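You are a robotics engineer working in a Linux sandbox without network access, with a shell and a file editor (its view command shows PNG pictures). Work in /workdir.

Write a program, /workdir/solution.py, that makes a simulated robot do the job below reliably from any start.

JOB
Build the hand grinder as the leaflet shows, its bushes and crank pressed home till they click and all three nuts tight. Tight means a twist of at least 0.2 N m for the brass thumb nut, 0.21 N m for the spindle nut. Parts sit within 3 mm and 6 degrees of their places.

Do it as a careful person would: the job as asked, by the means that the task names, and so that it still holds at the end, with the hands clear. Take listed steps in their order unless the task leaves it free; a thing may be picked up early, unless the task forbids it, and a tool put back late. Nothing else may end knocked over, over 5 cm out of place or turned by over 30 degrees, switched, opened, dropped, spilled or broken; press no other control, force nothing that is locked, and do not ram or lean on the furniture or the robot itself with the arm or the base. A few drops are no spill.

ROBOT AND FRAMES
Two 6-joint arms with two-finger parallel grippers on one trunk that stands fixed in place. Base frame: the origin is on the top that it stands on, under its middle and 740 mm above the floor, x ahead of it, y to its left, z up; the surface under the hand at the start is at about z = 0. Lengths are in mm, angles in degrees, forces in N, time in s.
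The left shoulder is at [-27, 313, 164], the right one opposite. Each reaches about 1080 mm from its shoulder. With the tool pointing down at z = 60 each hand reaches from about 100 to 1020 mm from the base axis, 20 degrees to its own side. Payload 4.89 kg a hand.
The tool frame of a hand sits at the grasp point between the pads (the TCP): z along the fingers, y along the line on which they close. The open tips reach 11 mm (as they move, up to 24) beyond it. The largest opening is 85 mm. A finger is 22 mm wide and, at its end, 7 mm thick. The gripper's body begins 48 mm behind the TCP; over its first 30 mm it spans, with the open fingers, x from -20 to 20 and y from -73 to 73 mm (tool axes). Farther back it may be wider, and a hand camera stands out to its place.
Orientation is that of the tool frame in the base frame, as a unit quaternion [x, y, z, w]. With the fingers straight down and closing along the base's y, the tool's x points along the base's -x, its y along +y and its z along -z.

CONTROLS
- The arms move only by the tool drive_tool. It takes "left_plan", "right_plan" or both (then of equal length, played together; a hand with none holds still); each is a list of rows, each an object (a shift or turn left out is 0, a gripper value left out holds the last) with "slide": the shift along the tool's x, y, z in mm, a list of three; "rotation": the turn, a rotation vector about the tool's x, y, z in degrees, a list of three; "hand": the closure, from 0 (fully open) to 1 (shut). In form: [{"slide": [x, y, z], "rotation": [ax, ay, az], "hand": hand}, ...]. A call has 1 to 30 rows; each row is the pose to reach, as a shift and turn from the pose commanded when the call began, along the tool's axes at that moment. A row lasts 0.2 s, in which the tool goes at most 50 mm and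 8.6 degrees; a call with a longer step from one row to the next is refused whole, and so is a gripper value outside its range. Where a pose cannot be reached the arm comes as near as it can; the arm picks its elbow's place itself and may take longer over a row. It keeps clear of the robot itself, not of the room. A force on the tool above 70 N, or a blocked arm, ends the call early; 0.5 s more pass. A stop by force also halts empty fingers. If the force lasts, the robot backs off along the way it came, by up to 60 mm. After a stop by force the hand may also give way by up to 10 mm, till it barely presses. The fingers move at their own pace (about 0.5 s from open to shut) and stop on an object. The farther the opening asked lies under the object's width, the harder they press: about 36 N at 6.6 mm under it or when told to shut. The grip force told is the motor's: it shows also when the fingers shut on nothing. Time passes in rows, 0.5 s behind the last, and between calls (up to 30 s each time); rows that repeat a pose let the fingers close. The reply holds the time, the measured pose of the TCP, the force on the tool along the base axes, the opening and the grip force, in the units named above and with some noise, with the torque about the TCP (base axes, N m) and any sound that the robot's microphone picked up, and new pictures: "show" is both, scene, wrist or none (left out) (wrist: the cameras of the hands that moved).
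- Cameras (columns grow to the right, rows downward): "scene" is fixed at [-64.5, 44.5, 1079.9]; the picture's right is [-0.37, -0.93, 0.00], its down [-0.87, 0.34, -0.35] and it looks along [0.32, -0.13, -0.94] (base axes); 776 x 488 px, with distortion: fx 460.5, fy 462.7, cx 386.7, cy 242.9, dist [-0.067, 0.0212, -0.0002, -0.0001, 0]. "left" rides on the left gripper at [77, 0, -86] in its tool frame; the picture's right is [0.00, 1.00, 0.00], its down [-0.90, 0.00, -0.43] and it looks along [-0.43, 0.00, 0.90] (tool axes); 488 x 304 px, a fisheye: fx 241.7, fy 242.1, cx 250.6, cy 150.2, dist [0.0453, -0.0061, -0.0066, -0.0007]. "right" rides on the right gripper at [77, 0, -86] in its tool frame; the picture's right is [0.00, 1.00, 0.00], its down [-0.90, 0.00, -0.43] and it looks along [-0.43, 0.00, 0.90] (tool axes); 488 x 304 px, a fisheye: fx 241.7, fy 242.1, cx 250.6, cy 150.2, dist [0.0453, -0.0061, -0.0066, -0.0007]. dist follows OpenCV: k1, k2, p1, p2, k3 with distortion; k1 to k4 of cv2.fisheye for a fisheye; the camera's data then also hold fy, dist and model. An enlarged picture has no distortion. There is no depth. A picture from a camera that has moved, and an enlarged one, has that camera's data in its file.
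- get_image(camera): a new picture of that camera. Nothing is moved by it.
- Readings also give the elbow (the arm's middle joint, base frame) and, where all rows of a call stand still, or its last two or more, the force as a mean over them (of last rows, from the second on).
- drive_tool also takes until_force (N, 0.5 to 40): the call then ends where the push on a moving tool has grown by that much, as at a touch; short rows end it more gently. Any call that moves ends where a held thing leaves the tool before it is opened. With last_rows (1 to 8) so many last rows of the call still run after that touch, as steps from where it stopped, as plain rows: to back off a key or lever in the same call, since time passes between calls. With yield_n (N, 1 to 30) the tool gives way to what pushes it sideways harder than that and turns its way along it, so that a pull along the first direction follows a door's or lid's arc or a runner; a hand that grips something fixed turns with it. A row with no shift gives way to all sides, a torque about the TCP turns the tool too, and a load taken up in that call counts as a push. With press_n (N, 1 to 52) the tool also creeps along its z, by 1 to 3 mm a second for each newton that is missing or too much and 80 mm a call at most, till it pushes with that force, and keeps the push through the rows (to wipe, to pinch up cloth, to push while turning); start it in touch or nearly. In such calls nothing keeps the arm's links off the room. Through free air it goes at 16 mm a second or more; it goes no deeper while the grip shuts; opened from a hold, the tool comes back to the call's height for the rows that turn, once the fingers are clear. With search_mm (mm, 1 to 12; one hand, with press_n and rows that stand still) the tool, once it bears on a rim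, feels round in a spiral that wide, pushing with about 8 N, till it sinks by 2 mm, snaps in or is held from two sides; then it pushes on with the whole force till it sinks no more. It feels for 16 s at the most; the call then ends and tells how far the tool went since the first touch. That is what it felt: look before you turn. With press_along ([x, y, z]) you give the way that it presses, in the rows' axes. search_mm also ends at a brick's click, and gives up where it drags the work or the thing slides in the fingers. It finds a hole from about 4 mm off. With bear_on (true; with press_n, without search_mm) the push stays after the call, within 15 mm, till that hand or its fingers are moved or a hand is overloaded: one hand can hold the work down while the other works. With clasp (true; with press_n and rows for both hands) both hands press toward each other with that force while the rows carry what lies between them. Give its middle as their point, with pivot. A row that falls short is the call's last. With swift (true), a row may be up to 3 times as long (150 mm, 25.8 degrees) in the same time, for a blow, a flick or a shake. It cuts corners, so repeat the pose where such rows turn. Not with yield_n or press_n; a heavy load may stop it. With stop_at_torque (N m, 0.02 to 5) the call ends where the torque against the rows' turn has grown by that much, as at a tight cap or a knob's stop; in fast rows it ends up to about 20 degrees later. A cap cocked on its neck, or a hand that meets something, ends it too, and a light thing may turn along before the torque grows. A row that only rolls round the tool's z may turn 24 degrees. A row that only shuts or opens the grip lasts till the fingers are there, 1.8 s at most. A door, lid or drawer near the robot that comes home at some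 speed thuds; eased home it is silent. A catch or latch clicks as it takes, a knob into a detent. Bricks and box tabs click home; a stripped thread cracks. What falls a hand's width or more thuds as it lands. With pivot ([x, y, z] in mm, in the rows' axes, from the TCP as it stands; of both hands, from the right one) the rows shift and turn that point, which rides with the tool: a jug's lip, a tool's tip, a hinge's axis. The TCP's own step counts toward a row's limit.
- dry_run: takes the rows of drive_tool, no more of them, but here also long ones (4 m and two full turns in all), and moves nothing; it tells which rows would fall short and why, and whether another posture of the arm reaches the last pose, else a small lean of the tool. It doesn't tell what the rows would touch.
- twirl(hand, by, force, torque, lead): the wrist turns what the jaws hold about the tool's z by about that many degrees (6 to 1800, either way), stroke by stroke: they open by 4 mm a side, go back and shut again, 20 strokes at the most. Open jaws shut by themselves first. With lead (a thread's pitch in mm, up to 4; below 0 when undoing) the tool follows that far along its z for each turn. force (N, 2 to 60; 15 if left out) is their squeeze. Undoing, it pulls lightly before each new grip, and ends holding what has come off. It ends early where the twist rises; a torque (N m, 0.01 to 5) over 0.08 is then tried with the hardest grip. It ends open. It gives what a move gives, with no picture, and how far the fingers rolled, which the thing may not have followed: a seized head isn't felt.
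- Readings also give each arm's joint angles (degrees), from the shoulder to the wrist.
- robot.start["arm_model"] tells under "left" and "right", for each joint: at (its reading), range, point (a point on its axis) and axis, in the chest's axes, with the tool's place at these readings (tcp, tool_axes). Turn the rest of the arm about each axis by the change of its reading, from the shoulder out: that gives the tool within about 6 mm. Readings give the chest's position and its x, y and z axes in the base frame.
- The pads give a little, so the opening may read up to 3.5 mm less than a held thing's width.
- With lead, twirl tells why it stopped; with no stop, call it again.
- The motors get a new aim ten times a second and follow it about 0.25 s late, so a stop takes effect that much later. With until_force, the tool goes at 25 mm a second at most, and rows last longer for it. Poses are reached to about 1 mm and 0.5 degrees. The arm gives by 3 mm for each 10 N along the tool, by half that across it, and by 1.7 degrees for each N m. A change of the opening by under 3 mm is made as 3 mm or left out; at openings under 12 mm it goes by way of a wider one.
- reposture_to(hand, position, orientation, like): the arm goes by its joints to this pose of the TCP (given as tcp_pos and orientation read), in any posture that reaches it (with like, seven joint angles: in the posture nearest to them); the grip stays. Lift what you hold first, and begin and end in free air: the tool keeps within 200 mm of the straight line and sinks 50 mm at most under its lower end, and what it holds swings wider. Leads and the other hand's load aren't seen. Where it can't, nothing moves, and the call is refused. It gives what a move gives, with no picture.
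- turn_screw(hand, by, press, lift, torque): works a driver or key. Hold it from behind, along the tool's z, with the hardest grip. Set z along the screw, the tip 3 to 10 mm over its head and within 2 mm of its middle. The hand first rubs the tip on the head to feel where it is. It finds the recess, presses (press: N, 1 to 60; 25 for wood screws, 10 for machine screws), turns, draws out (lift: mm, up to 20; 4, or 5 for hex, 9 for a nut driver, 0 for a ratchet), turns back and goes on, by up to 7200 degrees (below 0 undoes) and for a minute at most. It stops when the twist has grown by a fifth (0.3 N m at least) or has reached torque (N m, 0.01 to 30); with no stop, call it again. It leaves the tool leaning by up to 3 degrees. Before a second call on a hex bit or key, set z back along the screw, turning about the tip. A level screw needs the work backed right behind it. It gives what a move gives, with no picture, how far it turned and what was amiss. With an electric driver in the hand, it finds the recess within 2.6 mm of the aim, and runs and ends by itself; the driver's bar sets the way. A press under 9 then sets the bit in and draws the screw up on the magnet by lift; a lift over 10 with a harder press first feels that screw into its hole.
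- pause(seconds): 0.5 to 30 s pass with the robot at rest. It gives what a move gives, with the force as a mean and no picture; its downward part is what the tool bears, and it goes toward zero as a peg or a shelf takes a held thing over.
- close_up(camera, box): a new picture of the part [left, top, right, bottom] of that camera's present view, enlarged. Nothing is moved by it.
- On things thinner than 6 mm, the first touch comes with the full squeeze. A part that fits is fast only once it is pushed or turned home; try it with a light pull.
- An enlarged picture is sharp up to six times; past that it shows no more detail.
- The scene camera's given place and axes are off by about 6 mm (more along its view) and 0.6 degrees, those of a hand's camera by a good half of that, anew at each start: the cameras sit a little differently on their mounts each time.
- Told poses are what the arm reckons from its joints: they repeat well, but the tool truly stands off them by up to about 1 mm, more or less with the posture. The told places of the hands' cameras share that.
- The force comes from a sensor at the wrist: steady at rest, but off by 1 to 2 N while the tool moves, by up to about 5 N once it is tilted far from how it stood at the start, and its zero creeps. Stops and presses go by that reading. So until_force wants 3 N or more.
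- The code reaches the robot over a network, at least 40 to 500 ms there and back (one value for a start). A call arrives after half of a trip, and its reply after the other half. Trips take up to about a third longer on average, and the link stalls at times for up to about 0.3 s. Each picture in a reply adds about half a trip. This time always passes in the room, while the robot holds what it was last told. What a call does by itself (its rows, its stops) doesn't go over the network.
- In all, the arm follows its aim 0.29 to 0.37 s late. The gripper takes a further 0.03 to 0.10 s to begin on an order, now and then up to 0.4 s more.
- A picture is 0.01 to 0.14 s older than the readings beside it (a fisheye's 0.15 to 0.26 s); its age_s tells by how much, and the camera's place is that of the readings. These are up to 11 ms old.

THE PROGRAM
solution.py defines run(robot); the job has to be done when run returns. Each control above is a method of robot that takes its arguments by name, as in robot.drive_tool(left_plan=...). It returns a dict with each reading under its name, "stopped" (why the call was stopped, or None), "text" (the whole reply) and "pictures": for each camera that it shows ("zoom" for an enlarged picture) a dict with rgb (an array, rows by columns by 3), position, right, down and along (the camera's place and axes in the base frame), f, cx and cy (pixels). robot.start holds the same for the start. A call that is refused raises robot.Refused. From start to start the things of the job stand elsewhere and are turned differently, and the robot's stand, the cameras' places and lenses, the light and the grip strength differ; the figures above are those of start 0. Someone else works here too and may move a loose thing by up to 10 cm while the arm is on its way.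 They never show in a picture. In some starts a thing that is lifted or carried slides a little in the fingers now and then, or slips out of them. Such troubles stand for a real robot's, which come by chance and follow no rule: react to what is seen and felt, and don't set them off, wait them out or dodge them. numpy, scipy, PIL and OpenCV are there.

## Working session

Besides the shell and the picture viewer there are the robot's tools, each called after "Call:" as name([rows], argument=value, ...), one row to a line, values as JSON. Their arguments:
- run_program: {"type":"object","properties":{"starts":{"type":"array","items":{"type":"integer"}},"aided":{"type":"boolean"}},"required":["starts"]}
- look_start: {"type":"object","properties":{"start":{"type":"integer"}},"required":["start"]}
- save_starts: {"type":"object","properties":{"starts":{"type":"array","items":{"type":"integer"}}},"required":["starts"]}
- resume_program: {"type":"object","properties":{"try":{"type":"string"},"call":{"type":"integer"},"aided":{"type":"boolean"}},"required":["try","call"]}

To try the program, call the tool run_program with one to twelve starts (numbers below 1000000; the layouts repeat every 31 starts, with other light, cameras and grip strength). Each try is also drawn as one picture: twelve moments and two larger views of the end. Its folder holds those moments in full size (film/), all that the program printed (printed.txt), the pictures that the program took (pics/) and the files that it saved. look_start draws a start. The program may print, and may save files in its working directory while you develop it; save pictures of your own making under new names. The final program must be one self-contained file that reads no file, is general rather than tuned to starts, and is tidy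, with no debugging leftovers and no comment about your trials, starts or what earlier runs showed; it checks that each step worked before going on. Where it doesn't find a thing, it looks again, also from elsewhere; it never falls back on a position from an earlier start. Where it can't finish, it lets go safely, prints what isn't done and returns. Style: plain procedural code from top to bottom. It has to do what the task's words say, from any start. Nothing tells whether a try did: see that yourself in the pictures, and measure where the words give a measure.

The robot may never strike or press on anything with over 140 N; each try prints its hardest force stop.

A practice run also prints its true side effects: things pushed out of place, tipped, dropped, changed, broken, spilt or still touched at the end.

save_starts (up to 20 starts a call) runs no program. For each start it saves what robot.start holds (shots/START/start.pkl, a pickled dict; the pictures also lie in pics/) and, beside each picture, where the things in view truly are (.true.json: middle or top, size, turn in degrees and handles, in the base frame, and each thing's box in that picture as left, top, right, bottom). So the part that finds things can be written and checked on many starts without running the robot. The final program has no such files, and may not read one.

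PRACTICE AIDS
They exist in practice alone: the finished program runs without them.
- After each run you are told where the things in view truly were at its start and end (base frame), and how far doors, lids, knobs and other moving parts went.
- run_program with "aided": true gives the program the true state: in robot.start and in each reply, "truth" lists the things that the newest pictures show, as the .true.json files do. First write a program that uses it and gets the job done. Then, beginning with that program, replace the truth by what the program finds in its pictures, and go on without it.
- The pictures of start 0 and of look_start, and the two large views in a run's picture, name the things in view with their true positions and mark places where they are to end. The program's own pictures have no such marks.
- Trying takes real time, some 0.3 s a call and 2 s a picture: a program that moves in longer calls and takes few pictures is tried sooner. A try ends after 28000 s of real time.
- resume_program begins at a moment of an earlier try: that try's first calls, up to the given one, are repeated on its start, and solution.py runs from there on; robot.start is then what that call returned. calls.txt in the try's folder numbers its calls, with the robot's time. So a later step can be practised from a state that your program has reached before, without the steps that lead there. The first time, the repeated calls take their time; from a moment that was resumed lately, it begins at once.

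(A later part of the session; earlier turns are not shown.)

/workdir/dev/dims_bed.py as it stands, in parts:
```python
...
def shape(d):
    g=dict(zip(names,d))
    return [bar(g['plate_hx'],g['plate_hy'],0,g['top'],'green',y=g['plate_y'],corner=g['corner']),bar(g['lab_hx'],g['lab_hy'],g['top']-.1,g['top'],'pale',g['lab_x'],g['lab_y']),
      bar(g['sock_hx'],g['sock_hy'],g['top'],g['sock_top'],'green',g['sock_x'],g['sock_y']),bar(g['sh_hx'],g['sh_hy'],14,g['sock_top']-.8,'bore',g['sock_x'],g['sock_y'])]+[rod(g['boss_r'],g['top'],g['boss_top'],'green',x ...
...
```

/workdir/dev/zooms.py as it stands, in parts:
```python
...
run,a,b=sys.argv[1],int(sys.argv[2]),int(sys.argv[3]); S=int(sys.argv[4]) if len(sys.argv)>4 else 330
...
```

```bash
cd /workdir; sed -n 555,825p solution.py; ls runs/065_start277/film runs/065_start230/film; cat dev/zooms.py; cat dev/x3.py; cat dev/drv.py
```

```text
               room_at(mine[4:, :3], mine[4:, 3], [MAST, *named("wall")]), (balls[10:, 2] - balls[10:, 3]).min() - 15,
               room_at(balls[4:, :3], np.maximum(balls[:, 3], BULKY)[4:], standing()) - 3)


# ------------------------------------------------------------------ moving
# An arm's "aim" is the pose last commanded and its "tool" the pose last measured.


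def take_readings(reply):
    for hand, arm in ARMS.items():
        if hand + "_tcp_pos" in reply:
            turn = Rotation.from_quat(reply[hand + "_orientation"]).as_rotvec(degrees=True)
            arm.update(tool=frame(reply[hand + "_tcp_pos"], turn), gap=reply[hand + "_finger_gap"],
                       grip=reply[hand + "_grip_force"], twist=reply[hand + "_ft_torque"][2])
            if arm["load"]:
                arm["load"][0]["pose"] = arm["tool"] @ arm["load"][1]
    return reply


def rows_to(hand, poses):
    """The rows that lead through these poses; their turns run on past half a circle."""
    rows, last = [], np.zeros(3)
    for step in inverse(ARMS[hand]["aim"]) @ np.array(poses):
        turn = turn_of(step)
        last = min((turn, turn * (1 - 360 / max(size(turn), 1e-6))), key=lambda either: size(either - last))
        rows.append({"slide": step[:3, 3].tolist(), "rotation": last.tolist()})
    return rows


def drive(robot, hand, rows, **options):
    """Plays rows and keeps track of the aim, which is drawn toward the measured pose."""
    arm = ARMS[hand]
    reply = take_readings(robot.drive_tool(**{hand + "_plan": rows}, **options))
    slide = rows[-1].get("slide", (0, 0, 0))
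    aim = arm["aim"] @ frame(slide, rows[-1].get("rotation", (0, 0, 0)))
    shift, turn = arm["tool"][:3, 3] - aim[:3, 3], turn_of(arm["tool"] @ inverse(aim))
    trust = 0.2 if size(slide[:2]) > 10 else 0.0
    arm["aim"] = frame(turn=turn * np.where(np.abs(turn) > 0.6, 1, trust)) @ aim
    arm["aim"][:3, 3] = aim[:3, 3] + shift * np.where(np.abs(shift) > 1.1, 1, trust)
    if arm["load"] and arm["gap"] < 3:
        raise Slipped
    return reply


def apart(a, b):
    """The distance and the angle between two poses."""
    cosine = (np.trace(a[:3, :3].T @ b[:3, :3]) - 1) / 2
    return size(b[:3, 3] - a[:3, 3]), float(np.degrees(np.arccos(np.clip(cosine, -1, 1))))


def line(start, goal, step=40.0):
    """Poses on the straight way to a goal."""
    far, angle = apart(start, goal)
    count = max(1, int(np.ceil(max(far / step, angle / 7.5))))
    move = inverse(start) @ goal
    return [start @ frame(move[:3, 3] * k / count, turn_of(move) * k / count) for k in range(1, count + 1)]


def sweep(hand, start, goal, step):
    """Poses on the way that changes the arm's posture evenly."""
    first, last = posture(hand, start), posture(hand, goal)
    shares = np.linspace(0, 1, 13)
    poses = [tool_of(hand, first + (last - first) * share) for share in shares]
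    rows = np.cumsum([0] + [max(np.divide(apart(a, b), (step, 7.3))) + 1e-6 for a, b in zip(poses, poses[1:])])
    shares = np.interp(np.linspace(0, rows[-1], int(rows[-1]) + 2)[1:], rows, shares)
    return [tool_of(hand, first + (last - first) * share) for share in shares]


def route(hand, start, goal, gap, load=None):
    """A clear way to the goal, or None. A load is kept low, an empty hand above all that the bench may hold."""
    things, step = standing(*named("wall"), *(load or ())[:1]) + [MAST, FEET], 26 if load else 44
    limit = min(arm_room(hand, start), max(arm_room(hand, goal), -10), 0) - 1
    sagging = load and (load[0], inverse(start) @ raised(start, -8) @ load[1])

    def clear(tool, margin, *loads):
        return (all(room_at(hand_points(tool, gap, held), 0, things) >= margin for held in loads)
                and arm_room(hand, tool) >= limit)

    def lifted(poses):
        lows = np.array([lowest(tool, gap, load) for tool in poses])
        gone = np.cumsum([0] + [size(b[:2, 3] - a[:2, 3]) for a, b in zip(poses, poses[1:])])
        ramp = np.minimum(lows[0] + 0.8 * gone, lows[-1] + 0.8 * (gone[-1] - gone))
        heights = np.full(len(lows), 22.0) if load else np.maximum(lows, np.minimum(ramp, 135))
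        heights[[0, -1]] = lows[[0, -1]]
        for k, tool in enumerate(poses):
            while not clear(raised(tool, heights[k] - lows[k]), 8, load, *[sagging] * bool(load)):
                heights[k] += 8 + heights[k] / 12
                if heights[k] > 520:
                    return None
        heights = maximum_filter1d(heights, 3)
        poses = [raised(tool, rise) for tool, rise in zip(poses, heights - lows)]
        for end, above in ((start, poses[0]), (goal, poses[-1])):
            margin = min(room_at(hand_points(end, gap), 0, things), 8) - 1.5
            if not all(clear(tool, margin, None) for tool in line(end, above, 12)):
                return None
        if min(arm_room(hand, tool) for tool in poses) >= limit:
            return (heights + 30).sum(), [start] + poses + [goal]

    ends, aside, ways = (posture(hand, start), posture(hand, goal)), np.cross(UP, goal[:3, 3] - start[:3, 3]), []
    halfway = tool_of(hand, sum(ends) / 2)
    bent = [[frame(bend * aside / max(size(aside), 200)) @ halfway] for bend in (0, 80, -80, 170, -170)]
    drawn_in = [[tool_of(hand, np.array([end[0], reach, 610, *end[3:5] * bool(load), end[5]])) for end in ends]
                for reach in (420, 280)]
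    for stops in bent + drawn_in:
        if ways and (not load or size(aside) < 120 or len(stops) > 1):
            break
        legs = zip([start] + stops, stops + [goal])
        way = lifted([start] + [tool for a, b in legs for tool in sweep(hand, a, b, step)])
        ways += [way] * bool(way)
    if not ways:
        return None
    poses = min(ways, key=lambda way: way[0])[1]
    legs = [(a, b) for a, b in zip(poses, poses[1:]) if sum(apart(a, b)) > 0.01]
    return [tool for a, b in legs for tool in line(a, b, step + 3)] or [goal]


def reachable(robot, hand, poses):
    """Asks the robot whether the arm can follow these poses."""
    poses = poses[::-1][::1 + len(poses) // 30][::-1]
    try:
        return "fall short" not in robot.dry_run(**{hand + "_plan": rows_to(hand, poses)})["text"]
    except robot.Refused:
        return True


def follow(robot, hand, poses, **options):
    """Moves through the poses and comes to rest; gives the reason if the robot stopped short."""
    while poses:
        rows = rows_to(hand, poses[:22])
        poses = poses[22:]
        stopped = drive(robot, hand, rows + rows[-1:] * (not poses), **options)["stopped"]
        if stopped or poses and apart(ARMS[hand]["aim"], poses[0])[0] > 49.5:
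            return stopped or "fell short"
    return None


def go_straight(robot, hand, goal, step=40.0, **options):
    return follow(robot, hand, line(ARMS[hand]["aim"], goal, step), **options)


def make_headroom(robot, hand):
    """Shifts a hand a little if its arm has no room to rise from where it is."""
    arm = ARMS[hand]

    def headroom(shift):
        way = line(arm["aim"], frame(shift) @ arm["aim"], 10)
        free = all(room_at(hand_points(tool, arm["gap"], arm["load"]), 0, standing()) > 3 for tool in way)
        return min(arm_room(hand, tool) for tool in (way[-1], raised(way[-1], 40))) if free else -np.inf

    if arm_room(hand, raised(arm["aim"], 40)) < 0:
        shift = max(40 * BALL[BALL[:, 2] >= 0], key=headroom)
        if headroom(shift) > arm_room(hand, raised(arm["aim"], 40)) + 5:
            go_straight(robot, hand, frame(shift) @ arm["aim"], 15)


def travel(robot, hand, goal):
    """Goes to the goal by a clear way; tells whether the tool got there."""
    arm = ARMS[hand]
    make_headroom(robot, hand)
    poses = route(hand, arm["aim"], goal, arm["gap"], arm["load"])
    if poses is None or not reachable(robot, hand, poses) or follow(robot, hand, poses):
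        return False
    if 1.2 < max(apart(arm["tool"], goal)) < 25:
        go_straight(robot, hand, goal)
    return max(apart(arm["tool"], goal)) < 3


def set_gap(robot, hand, gap, rows=2):
    return drive(robot, hand, [{"hand": float(np.clip(1 - gap / 85.4, 0, 1))}] * rows)


def ready_hand(robot, hand, gap):
    """Sets the opening of an empty hand, after lifting it away from whatever the fingers would meet."""
    arm = ARMS[hand]
    for rise in range(0, 150, 25):
        tool = raised(arm["aim"], rise)
        swept = np.vstack([hand_points(tool, between) for between in np.linspace(arm["gap"], gap, 6)])
        if room_at(swept, 0, standing()) > 4 and (not rise or travel(robot, hand, tool)):
            break
    set_gap(robot, hand, gap)


def parking(hand, spots):
    """Resting poses for an arm while the other works at these spots, the best first."""
    columns = np.vstack([np.linspace((*spot[:2], 100), (*spot[:2], 450), 5) for spot in spots])
    columns = np.vstack([columns, (columns + foot(OTHER[hand])) / 2 + (0, 0, 350)])
    stances = [posture(OTHER[hand], pointing_down((*spot[:2], 80), 0)) for spot in spots]
    needed = np.vstack([columns] + [links(OTHER[hand], stance)[10:, :3] for stance in stances])
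    tools = [tool_of(hand, np.array([SIDE[hand] * swing, reach, 610, 0, 0, 0]))
             for swing, reach in ((-35, 280), (-10, 280), (15, 280), (45, 360), (80, 420), (115, 420))]
    if lowest(ARMS[hand]["aim"], 85) > 150:
        tools.append(ARMS[hand]["aim"])

    def worth(tool):
        balls = arm_balls(hand, tool)[8:]
        return min((cdist(needed, balls[:, :3]) - balls[:, 3]).min(), 190) - effort(hand, tool) / 2

    return sorted((tool for tool in tools if arm_room(hand, tool) > 0), key=worth, reverse=True) or [ARMS[hand]["aim"]]


def make_way(robot, hand, spots):
    """Gets the other arm out of the way of this hand's work at these spots."""
    other = OTHER[hand]
    for tool in parking(other, spots):
        if max(apart(tool, ARMS[other]["aim"])) < 5 or travel(robot, other, tool):
            return


# ------------------------------------------------------------------ looking


def body(hand, tool, other):
    """The robot as the balls that may block a hand's view."""
    mast = [(-5, 0, 20, 50)] + [(-60, 0, z, 70) for z in range(80, 700, 70)]
    return np.vstack([links(hand, posture(hand, tool))[:-6], arm_balls(OTHER[hand], other), mast])


def look(robot, hand, spot=None, radius=0.0):
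    """An enlarged picture of a ball round a spot, or of all before the fingers."""
    arm = ARMS[hand]
    lens, pose = arm["lens"], arm["tool"] @ arm["mount"]
    middle, half = np.array([lens["cx"], 152.0]), 152.0
    if spot is not None:
        ray = apply(inverse(pose), spot)
        off_axis = np.arctan2(size(ray[:2]), ray[2])
        middle = (lens["cx"], lens["cy"]) + lens["f"] * off_axis * ray[:2] / max(size(ray[:2]), 1e-6)
        half = np.clip(lens["f"] * np.arctan2(radius, size(ray)), 41, 152)
    middle = np.clip(middle, half, np.array(lens["rgb"].shape[1::-1]) - half)
    box = [int(round(edge)) for edge in (*(middle - half), *(middle + half))]
    picture = robot.close_up(camera=hand, box=box)["pictures"]["zoom"]
    return {"rgb": picture["rgb"], "smooth": cv2.GaussianBlur(picture["rgb"].astype(np.float32), (0, 0), 0.8),
            "pose": pose, "f": picture["f"], "centre": np.array([picture["cx"], picture["cy"]]), "faint": 0.035,
            "hand": hand, "tool": arm["tool"], "blockers": [(hand_shape(arm["gap"]), arm["tool"])],
            "balls": body(hand, arm["tool"], ARMS[OTHER[hand]]["tool"]), "slack": arm["slack"]}


def viewpoint(spot, far, yaw, slant, above=0.0):
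    """The tool pose whose camera sees a spot from so far, slanted from the vertical, so many degrees above its axis."""
    tool = pointing_down((0, 0, 0), yaw, 25.5 + above - slant)
    camera = tool @ CAMERA_MOUNT
    ray = camera[:3, :3] @ (0, -np.sin(np.radians(above)), np.cos(np.radians(above)))
    return frame(np.asarray(spot) - far * ray - camera[:3, 3]) @ tool


def effort(hand, tool):
    """About how many rows it takes the arm to get to a pose."""
    change = posture(hand, tool) - posture(hand, ARMS[hand]["aim"])
    return size(change / (5, 45, 45, 8, 8, 8))


def go_to_one(robot, hand, tools):
    """Goes to the first of these poses that has room and can be reached."""
    arm = ARMS[hand]
    clear = (tool for tool in tools if arm_room(hand, tool) > 8 and lowest(tool, arm["gap"], arm["load"]) > 15
             and room_at(hand_points(tool, arm["gap"], arm["load"]), 0, standing()) > 12)
    return any(travel(robot, hand, tool) for tool in islice(clear, 6))


def wake(robot):
    """Starts afresh from what the robot tells at the start."""
    THINGS.clear()
    for hand in SIDE:
        ARMS[hand] = {"mount": CAMERA_MOUNT, "lens": robot.start["pictures"][hand], "load": None, "slack": 4.0,
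                      "woods": []}
    take_readings(robot.start)
    for arm in ARMS.values():
        arm["aim"] = arm["tool"]


# ------------------------------------------------------------------ measuring

runs/065_start230/film:
00_0s.png
01_36s.png
02_66s.png
03_105s.png
04_170s.png
05_244s.png
06_311s.png
07_440s.png
08_615s.png
09_802s.png
10_890s.png
11_1054s.png

runs/065_start277/film:
00_0s.png
01_42s.png
02_89s.png
03_131s.png
04_244s.png
05_348s.png
06_541s.png
07_752s.png
08_930s.png
09_1087s.png
10_1344s.png
11_1581s.png
import sys,glob,cv2,numpy as np,re
run,a,b=sys.argv[1],int(sys.argv[2]),int(sys.argv[3]); S=int(sys.argv[4]) if len(sys.argv)>4 else 330
calls=[int(l.split()[0]) for l in open(f'runs/{run}/calls.txt') if 'close_up' in l]
files=sorted(glob.glob(f'runs/{run}/pics/*_zoom.png'),key=lambda f:int(f.split('/')[-1].split('_')[0]))
ims=[]
for c,f in zip(calls,files):
    if a<=c<=b:
        im=cv2.resize((255*(cv2.imread(f)/255.)**0.75).astype(np.uint8),(S,S),interpolation=cv2.INTER_AREA); cv2.putText(im,str(c),(4,18),0,0.6,(0,255,255),2); ims.append(im)
n=1980//S
while len(ims)%n: ims.append(ims[0]*0)
cv2.imwrite('tmp/a.png',np.vstack([np.hstack(ims[i:i+n]) for i in range(0,len(ims),n)]))
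print(len(calls),len(files))
from sand import *
def bedtruth(robot,h):
    robot.fresh(h); return [(t['name'][:11],t['centre'],t['yaw']) for t in robot.truth.values() if 'bush' in t['name'] or 'bed' in t['name']]
def prep(robot):
    setup(robot,'/workdir/runs/059_start183/c157.pkl')
    bed=named('bed')[0]; seat=frame((-46,0,15))
    for t in named('bush'): forget(t)
    part=new_thing('bush',raised(bed['pose']@seat,12)); part['sure']=1; THINGS.append(part)
    for a in ARMS.values(): a['mount']=CAMERA_MOUNT; a['woods']=[]
    return bed,seat,part
def a(robot):
    bed,seat,part=prep(robot)
    print(bedtruth(robot,'left'),P(ARMS['left']['tool']),ARMS['left']['gap'])
    print(lib.press_home(robot,part,seat),bedtruth(robot,'left'))
def b(robot):
    bed,seat,part=prep(robot)
    print(P(ARMS['left']['tool']),P(ARMS['right']['tool']))
    for h in SIDE:
        make_way(robot,h,[bed['pose'][:3,3]]); br=named('bridge')[0]; print(lib.calibrate(robot,h,br))
    lib.check_bed(robot); print(P(bed['pose']),P(part['pose']),bedtruth(robot,'right'))
    for x in (0,46):
        ghost=new_thing('bush',bed['pose']@frame((x,0,15))); ghost['sure']=1; THINGS.append(ghost)
    lib.mount(robot,*TO_DO[0]); print(bedtruth(robot,'left'),bedtruth(robot,'right'),robot.n)
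"""Development driver: runs the program with logging."""
import sys; sys.path.insert(0,'/workdir/dev')
import lib, time, pickle, traceback, numpy as np, cv2
from aid import NAMES, true_pose
G=lib.__dict__
LOG=open('log.txt','w'); DEPTH=[0]; R=[None]; T0=time.time()
FAILS=[]
def log(*a):
    note=f" !{len(FAILS)} travels failed, first {FAILS[0]}" if FAILS else ''; FAILS.clear()
    print(f"[{R[0].n} {R[0].t:.0f}s]"+' '*DEPTH[0],*a,note,file=LOG,flush=True)
def P(pose): return f"({pose[0,3]:.1f},{pose[1,3]:.1f},{pose[2,3]:.1f} t{lib.tilt_of(pose):.1f} y{lib.heading(pose[:2,0]):.0f})"
def short(x):
    if isinstance(x,dict):
        if 'grip' in x: return f"plan[{x['hand']} c{x['cost']:.0f} w{x['width']} b{x['back']} pitch{180-lib.tilt_of(x['grip']):.0f} tool{P(x['pose']@x['grip'])}]"
        if 'rgb' in x: return 'view'
        if 'name' in x: return f"{x['name']}{P(x['pose'])}"+(f"s{x['sure']:.2f}" if 'sure' in x else '')
    if isinstance(x,np.ndarray): return P(x) if x.shape==(4,4) else str(np.round(x).astype(int).tolist()) if x.size<7 else f"{len(x)}pts"
    if isinstance(x,(list,tuple)):
        if len(x) and isinstance(x[0],dict) and 'rgb' in x[0]: return f"{len(x)}views"
        if len(x)>3 and not isinstance(x[0],dict): return f"[{len(x)}]"
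        return '['+' '.join(short(e) for e in x)+']'
    if isinstance(x,(float,np.floating)): return f"{x:.2f}"
    if isinstance(x,Robot) or callable(x): return ''
    return str(x)
def truth_note(thing):
    ts=[t for t in R[0].truth.values() if NAMES.get(t['name'])==thing['name']]
    if not ts: return ''
    pts=lib.apply(thing['pose'],lib.part_skin(thing['name'])); c=(pts.min(0)+pts.max(0))/2
    t=min(ts,key=lambda t:np.linalg.norm(c-t['centre']))
    return f"true{t['centre']} tilt{t['tilt']} yaw{t['yaw']} z{t['foot_top_z']}"
class Robot:
    def __init__(s,r): s.r=r; s.Refused=r.Refused; s.start=r.start; s.n=0; s.t=0; s.truth={}; s.pics=0; s.take(r.start)
    def take(s,r):
        for t in r.get('truth') or (): s.truth[(t['name'],tuple(t['centre']))]=t
    def fresh(s,hand):
        if s.start.get('truth'): s.truth={}; s.get_image(camera=hand)
    def __getattr__(s,k):
        f=getattr(s.r,k)
        def g(**kw):
            try: r=f(**kw)
            except s.Refused as e: log('REFUSED',k,str(e)[:200]); raise
            s.n+=1; s.t=r.get('t') or s.t; s.take(r); s.pics+=k=='close_up'
            opts={a:b for a,b in kw.items() if not a.endswith('_plan') and a!='press_along'}
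            extra=[l[:170] for l in r['text'].split('\n') if l and not l.startswith(('left','right','chest','t:','truth','stops so far'))]
            if k=='dry_run' and 'fall short' in r['text']: log('DRY',r['text'][28:150].replace('\n',' '))
            if k=='twirl' and s.start.get('truth'):
                s.fresh(kw['hand']); log('truth',[(t['name'],t['centre'],t['yaw']) for t in s.truth.values() if any(w in t['name'] for w in('crank','spindle','bed','stone'))])
            extra=[e for e in extra if not e.startswith('hardest')]; rows=kw.get('left_plan') or kw.get('right_plan') or [{}]
            if k=='drive_tool' and list(rows[-1])==['rotation']: opts['stroke']=rows[-1]['rotation'][2]
            if k in('drive_tool','twirl') and (extra or 'press_n' in opts or 'stroke' in opts):
                h=kw.get('hand') or ('left' if 'left_plan' in kw else 'right')
                log(f"{k} {h} {opts} p={r.get(h+'_tcp_pos')} F={r.get(h+'_wrist_force')} T={r.get(h+'_ft_torque')} gap={r.get(h+'_finger_gap')} {extra}")
            return r
        return g
def slim(v): return {k:x for k,x in v.items() if k not in('smooth','label','left','redness')}
def dump(name,**kw):
    pickle.dump({'arms':{h:{k:v for k,v in a.items() if k!='lens'} for h,a in lib.ARMS.items()},'things':lib.THINGS,'todo':lib.TO_DO,'n':R[0].n,'truth':list(R[0].truth.values()),**kw},open(f'{name}.pkl','wb'))
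def safely(f,*a):
    try: return f(*a)
    except Exception as e: return 'HOOKFAIL '+repr(e)
def wrap(name,before=False,after=None,quiet=None,pre=None):
    f=G[name]
    def g(*a,**k):
        head=name+'('+' '.join(filter(None,[short(x) for x in a]))+')'
        if before: log(head)
        if pre: safely(pre,*a)
        t=time.process_time(); DEPTH[0]+=1
        try: r=f(*a,**k)
        except BaseException as e:
            DEPTH[0]-=1; log(name,'RAISED',type(e).__name__,e) if before else 0
            if not isinstance(e,(lib.Trouble,lib.Slipped)) and not hasattr(e,'logged'): e.logged=1; log(traceback.format_exc()); print(traceback.format_exc()[-900:])
            raise
        DEPTH[0]-=1
        if not (quiet and quiet(r)): log(name if before else head,'->',short(r),safely(after,r,*a) if after else '',f"cpu{time.process_time()-t:.0f}" if time.process_time()-t>3 else '')
        return r
    G[name]=g
def after_measure(r,views,thing,*a):
    if r<0.5: dump(f'm{R[0].n}',views=[slim(v) for v in views],thing=thing)
    return P(thing['pose'])
def after_inspect(r,robot,part):
    return ''
def after_height(r,robot,hand,part,seat):
    robot.fresh(hand); return truth_note(part)
def after_refit(r,robot,hand,side=()):
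    a=lib.ARMS[hand]; robot.fresh(hand); dump(f'r{R[0].n}',views=[slim(v) for v in (*side,LAST[0])],hand=hand,old=OLD[0])
    return f"moved {np.round(a['load'][1][:3,3]-OLD[0][:3,3],1)} turned {np.round(lib.turn_of(a['load'][1]@lib.inverse(OLD[0])),1)} gap {a['gap']} {P(a['load'][0]['pose'])} {truth_note(a['load'][0])}"
LAST=[None]
OLD=[None]
def pre_refit(robot,hand,*_): OLD[0]=lib.ARMS[hand]['load'][1]
def pre_recover(robot,hand,*_):
    a=lib.ARMS[hand]; log('DROP',short(a['load'][0]),'low',round(lib.lowest(a['tool'],0,a['load'])),'from bed',round(lib.size((a['tool']-lib.named('bed')[0]['pose'])[:2,3]))); print('DROP',short(a['load'][0]))
def after_recover(r,robot,hand,*_):
    robot.fresh(hand); return [(t['name'],t['centre'],t['tilt']) for t in robot.truth.values() if t['tilt']>3]
def pre_stock(views,middle,radius,*_): dump(f's{R[0].n}',views=[slim(v) for v in views],middle=middle,radius=radius)
def after_survey(r,robot,*_):
    return ' '.join(short(t) for t in lib.THINGS if t['name'] not in lib.SEATS)
def after_wrench(robot,h):
    robot.fresh(h); return [(t['name'],t['centre'],t['yaw']) for t in robot.truth.values() if any(w in t['name'] for w in('spindle','bed','stone'))]
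def install():
    wrap('look_at_feet',True,after=lambda r,robot:' '.join(short(t) for t in lib.THINGS[2:])); wrap('clear_shoulders',quiet=lambda r:not r); wrap('shift_bed',quiet=lambda r:not r,after=lambda r,robot:short(lib.named('bed')[0]))
    wrap('survey',True,after_survey); wrap('mount',True,pre=lambda *a:dump(f'c{R[0].n}')); wrap('watch',quiet=lambda r:len(r)==2); wrap('take_stock',pre=pre_stock); wrap('find_bed')
    wrap('calibrate',after=lambda r,robot,hand,t:f"{np.round((lib.inverse(lib.CAMERA_MOUNT)@lib.ARMS[hand]['mount'])[:3,3],1)} {np.round(lib.turn_of(lib.inverse(lib.CAMERA_MOUNT)@lib.ARMS[hand]['mount']),2)} {P(t['pose'])}")
    wrap('confirm',after=lambda r,v,p:short(p)+' '+truth_note(p),pre=lambda v,p:dump(f'i{R[0].n}',views=[slim(x) for x in v],thing=p)); wrap('inspect',True); wrap('measure',after=after_measure); wrap('plan_move'); wrap('plan_relay'); wrap('plan_drag'); wrap('can_carry',quiet=lambda r:r); wrap('move_neighbour',True); wrap('take',after=lambda r,robot,p,plan:f"gap {lib.ARMS[plan['hand']]['gap']}")
    wrap('refit_load',after=after_refit,pre=pre_refit); wrap('seek_bed',True,after=lambda r,robot:short(lib.named('bed')[0])); wrap('check_bed',True,after=lambda r,robot:short(lib.named('bed')[0])); wrap('seat_under',quiet=lambda r:r is None); wrap('look_from_side'); wrap('bring',quiet=lambda r:r is not None); wrap('sink'); wrap('set_down',True); wrap('insert',True); wrap('height_over',after=after_height); wrap('sits',quiet=lambda r:r)
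    wrap('press_home',True); wrap('tighten',True); wrap('hold_stone',after=lambda r,robot,h,*_:P(lib.ARMS[lib.OTHER[h]]['tool'])); wrap('wrench',after=lambda r,robot,h,*_:after_wrench(robot,h)); wrap('twirl_down'); wrap('recover',True,after=after_recover,pre=pre_recover); wrap('restock',True)
    tr=G['travel']
    def travel(robot,hand,goal):
        r=tr(robot,hand,goal)
        if not r: FAILS.append(hand[0]+P(goal))
        return r
    G['travel']=travel
    lk=G['look']
    def look(*a):
        LAST[0]=lk(*a); return LAST[0]
    G['look']=look
def run(robot,main=None):
    cv2.setNumThreads(1)
    R[0]=Robot(robot); install()
    try: (main or lib.run)(R[0])
    except Exception: log(traceback.format_exc()); print(traceback.format_exc()[-900:])
    dump('end'); print(f"todo {len(lib.TO_DO)} robot {R[0].t:.0f}s real {time.time()-T0:.0f}s cpu {time.process_time():.0f}s pics {R[0].pics}")
```

```bash
cd /workdir; python3 - <<'E'
import cv2,numpy as np
fs=['08_930s','09_1087s','10_1344s','11_1581s']
ims=[cv2.imread(f'runs/065_start277/film/{f}.png') for f in fs]
print(ims[0].shape)
h,w=ims[0].shape[:2]
ims=[cv2.resize(i[int(h*.2):int(h*.8),int(w*.3):int(w*.75)],None,fx=2.4*776/w,fy=2.4*776/w,interpolation=cv2.INTER_CUBIC) for i in ims]
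cv2.imwrite('tmp/b.png',np.vstack([np.hstack(ims[:2]),np.hstack(ims[2:])]))
E
python3 dev/zooms.py 065_start277 600 761 330; cp tmp/a.png tmp/c.png; python3 dev/zooms.py 065_start230 440 488 490; sed -n 600,692p runs/065_start277/calls.txt | awk '{printf "%s:%s:%s ",$1,$2,substr($4,1,5)}'; sed -n 10,21p solution.py; grep -n "^TIGHT\|^FIRM\|^STROKE\|^LEAD\|^SEATS\|^STEPS" -A2 solution.py
```

```text
(400, 640, 3)
153 153
103 103
600:1137.7:drive 601:1139.8:dry_r 602:1143.6:drive 603:1143.9:close 604:1144.4:close 605:1145.9:drive 606:1147.6:drive 607:1149.0:drive 608:1151.9:drive 609:1154.8:drive 610:1156.7:drive 611:1158.8:drive 612:1159.0:close 613:1160.0:dry_r 614:1162.9:drive 615:1163.3:dry_r 616:1168.6:drive 617:1171.9:drive 618:1173.2:drive 619:1173.4:close 620:1174.0:dry_r 621:1176.8:drive 622:1177.2:dry_r 623:1182.3:drive 624:1182.6:close 625:1185.8:drive 626:1186.5:dry_r 627:1190.9:drive 628:1191.1:dry_r 629:1194.2:dry_r 630:1194.5:close 631:1195.8:drive 632:1197.8:drive 633:1199.6:drive 634:1201.5:drive 635:1204.5:dry_r 636:1208.4:drive 637:1208.6:close 638:1209.1:close 639:1210.5:drive 640:1214.0:drive 641:1216.3:drive 642:1217.7:drive 643:1219.5:drive 644:1219.7:close 645:1220.6:dry_r 646:1222.8:drive 647:1223.1:close 648:1223.8:dry_r 649:1228.9:drive 650:1229.1:close 651:1238.8:dry_r 652:1244.0:drive 653:1247.4:drive 654:1248.9:drive 655:1249.2:dry_r 656:1252.5:drive 657:1252.7:dry_r 658:1255.6:dry_r 659:1255.8:close 660:1257.2:drive 661:1259.1:drive 662:1261.0:drive 663:1262.9:drive 664:1265.7:dry_r 665:1269.0:drive 666:1269.2:close 667:1269.7:close 668:1270.3:dry_r 669:1275.4:drive 670:1275.6:close 671:1276.4:dry_r 672:1281.5:drive 673:1281.7:close 674:1283.5:drive 675:1285.2:drive 676:1286.5:drive 677:1289.4:drive 678:1292.3:drive 679:1295.2:drive 680:1298.1:drive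 681:1299.8:drive 682:1300.4:dry_r 683:1302.0:drive 684:1302.2:close 685:1302.8:dry_r 686:1308.0:drive 687:1308.3:close 688:1308.9:dry_r 689:1314.0:drive 690:1314.2:close 691:1315.9:drive 692:1317.6:drive from scipy.ndimage import maximum_filter1d
from scipy.optimize import least_squares
from scipy.signal import find_peaks
from scipy.spatial.distance import cdist
from scipy.spatial.transform import Rotation

# ------------------------------------------------------------------ poses

UP = np.array([0.0, 0.0, 1.0])
BALL = np.array([step / np.linalg.norm(step) for step in np.array(list(product((-1, 0, 1), repeat=3))) if step.any()])


1831:SEATS = {
1832-    "bush": (14, 13, 0, ANY), "pinion": (17, 0, 6, ANY), "double gear": (17, 0, 8, ANY), "drive gear": (17, 0, 8, ANY),
1833-    "pillar": (83, 0, 6, ANY), "bridge": (61, 0, 0.3, (0, 180)), "thumb nut": (17, 7.5, 0, ANY),
--
1837:STEPS = [
1838-    ("bush", (46, 0, 15)), ("bush", (0, 0, 15)), ("bush", (-46, 0, 15)), ("pinion", (46, 0, 20.2)),
1839-    ("double gear", (0, 0, 20.2)), ("pillar", (92, 0, 14.4)), ("pillar", (-92, 0, 14.4)),
--
1845:FIRM, TIGHT = 0.235, 0.32  # N m: a nut is turned till it feels tight once or firm six times; three times will do
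1846:LEAD, STROKE = 1.25, 30.0
1847-
1848-
```

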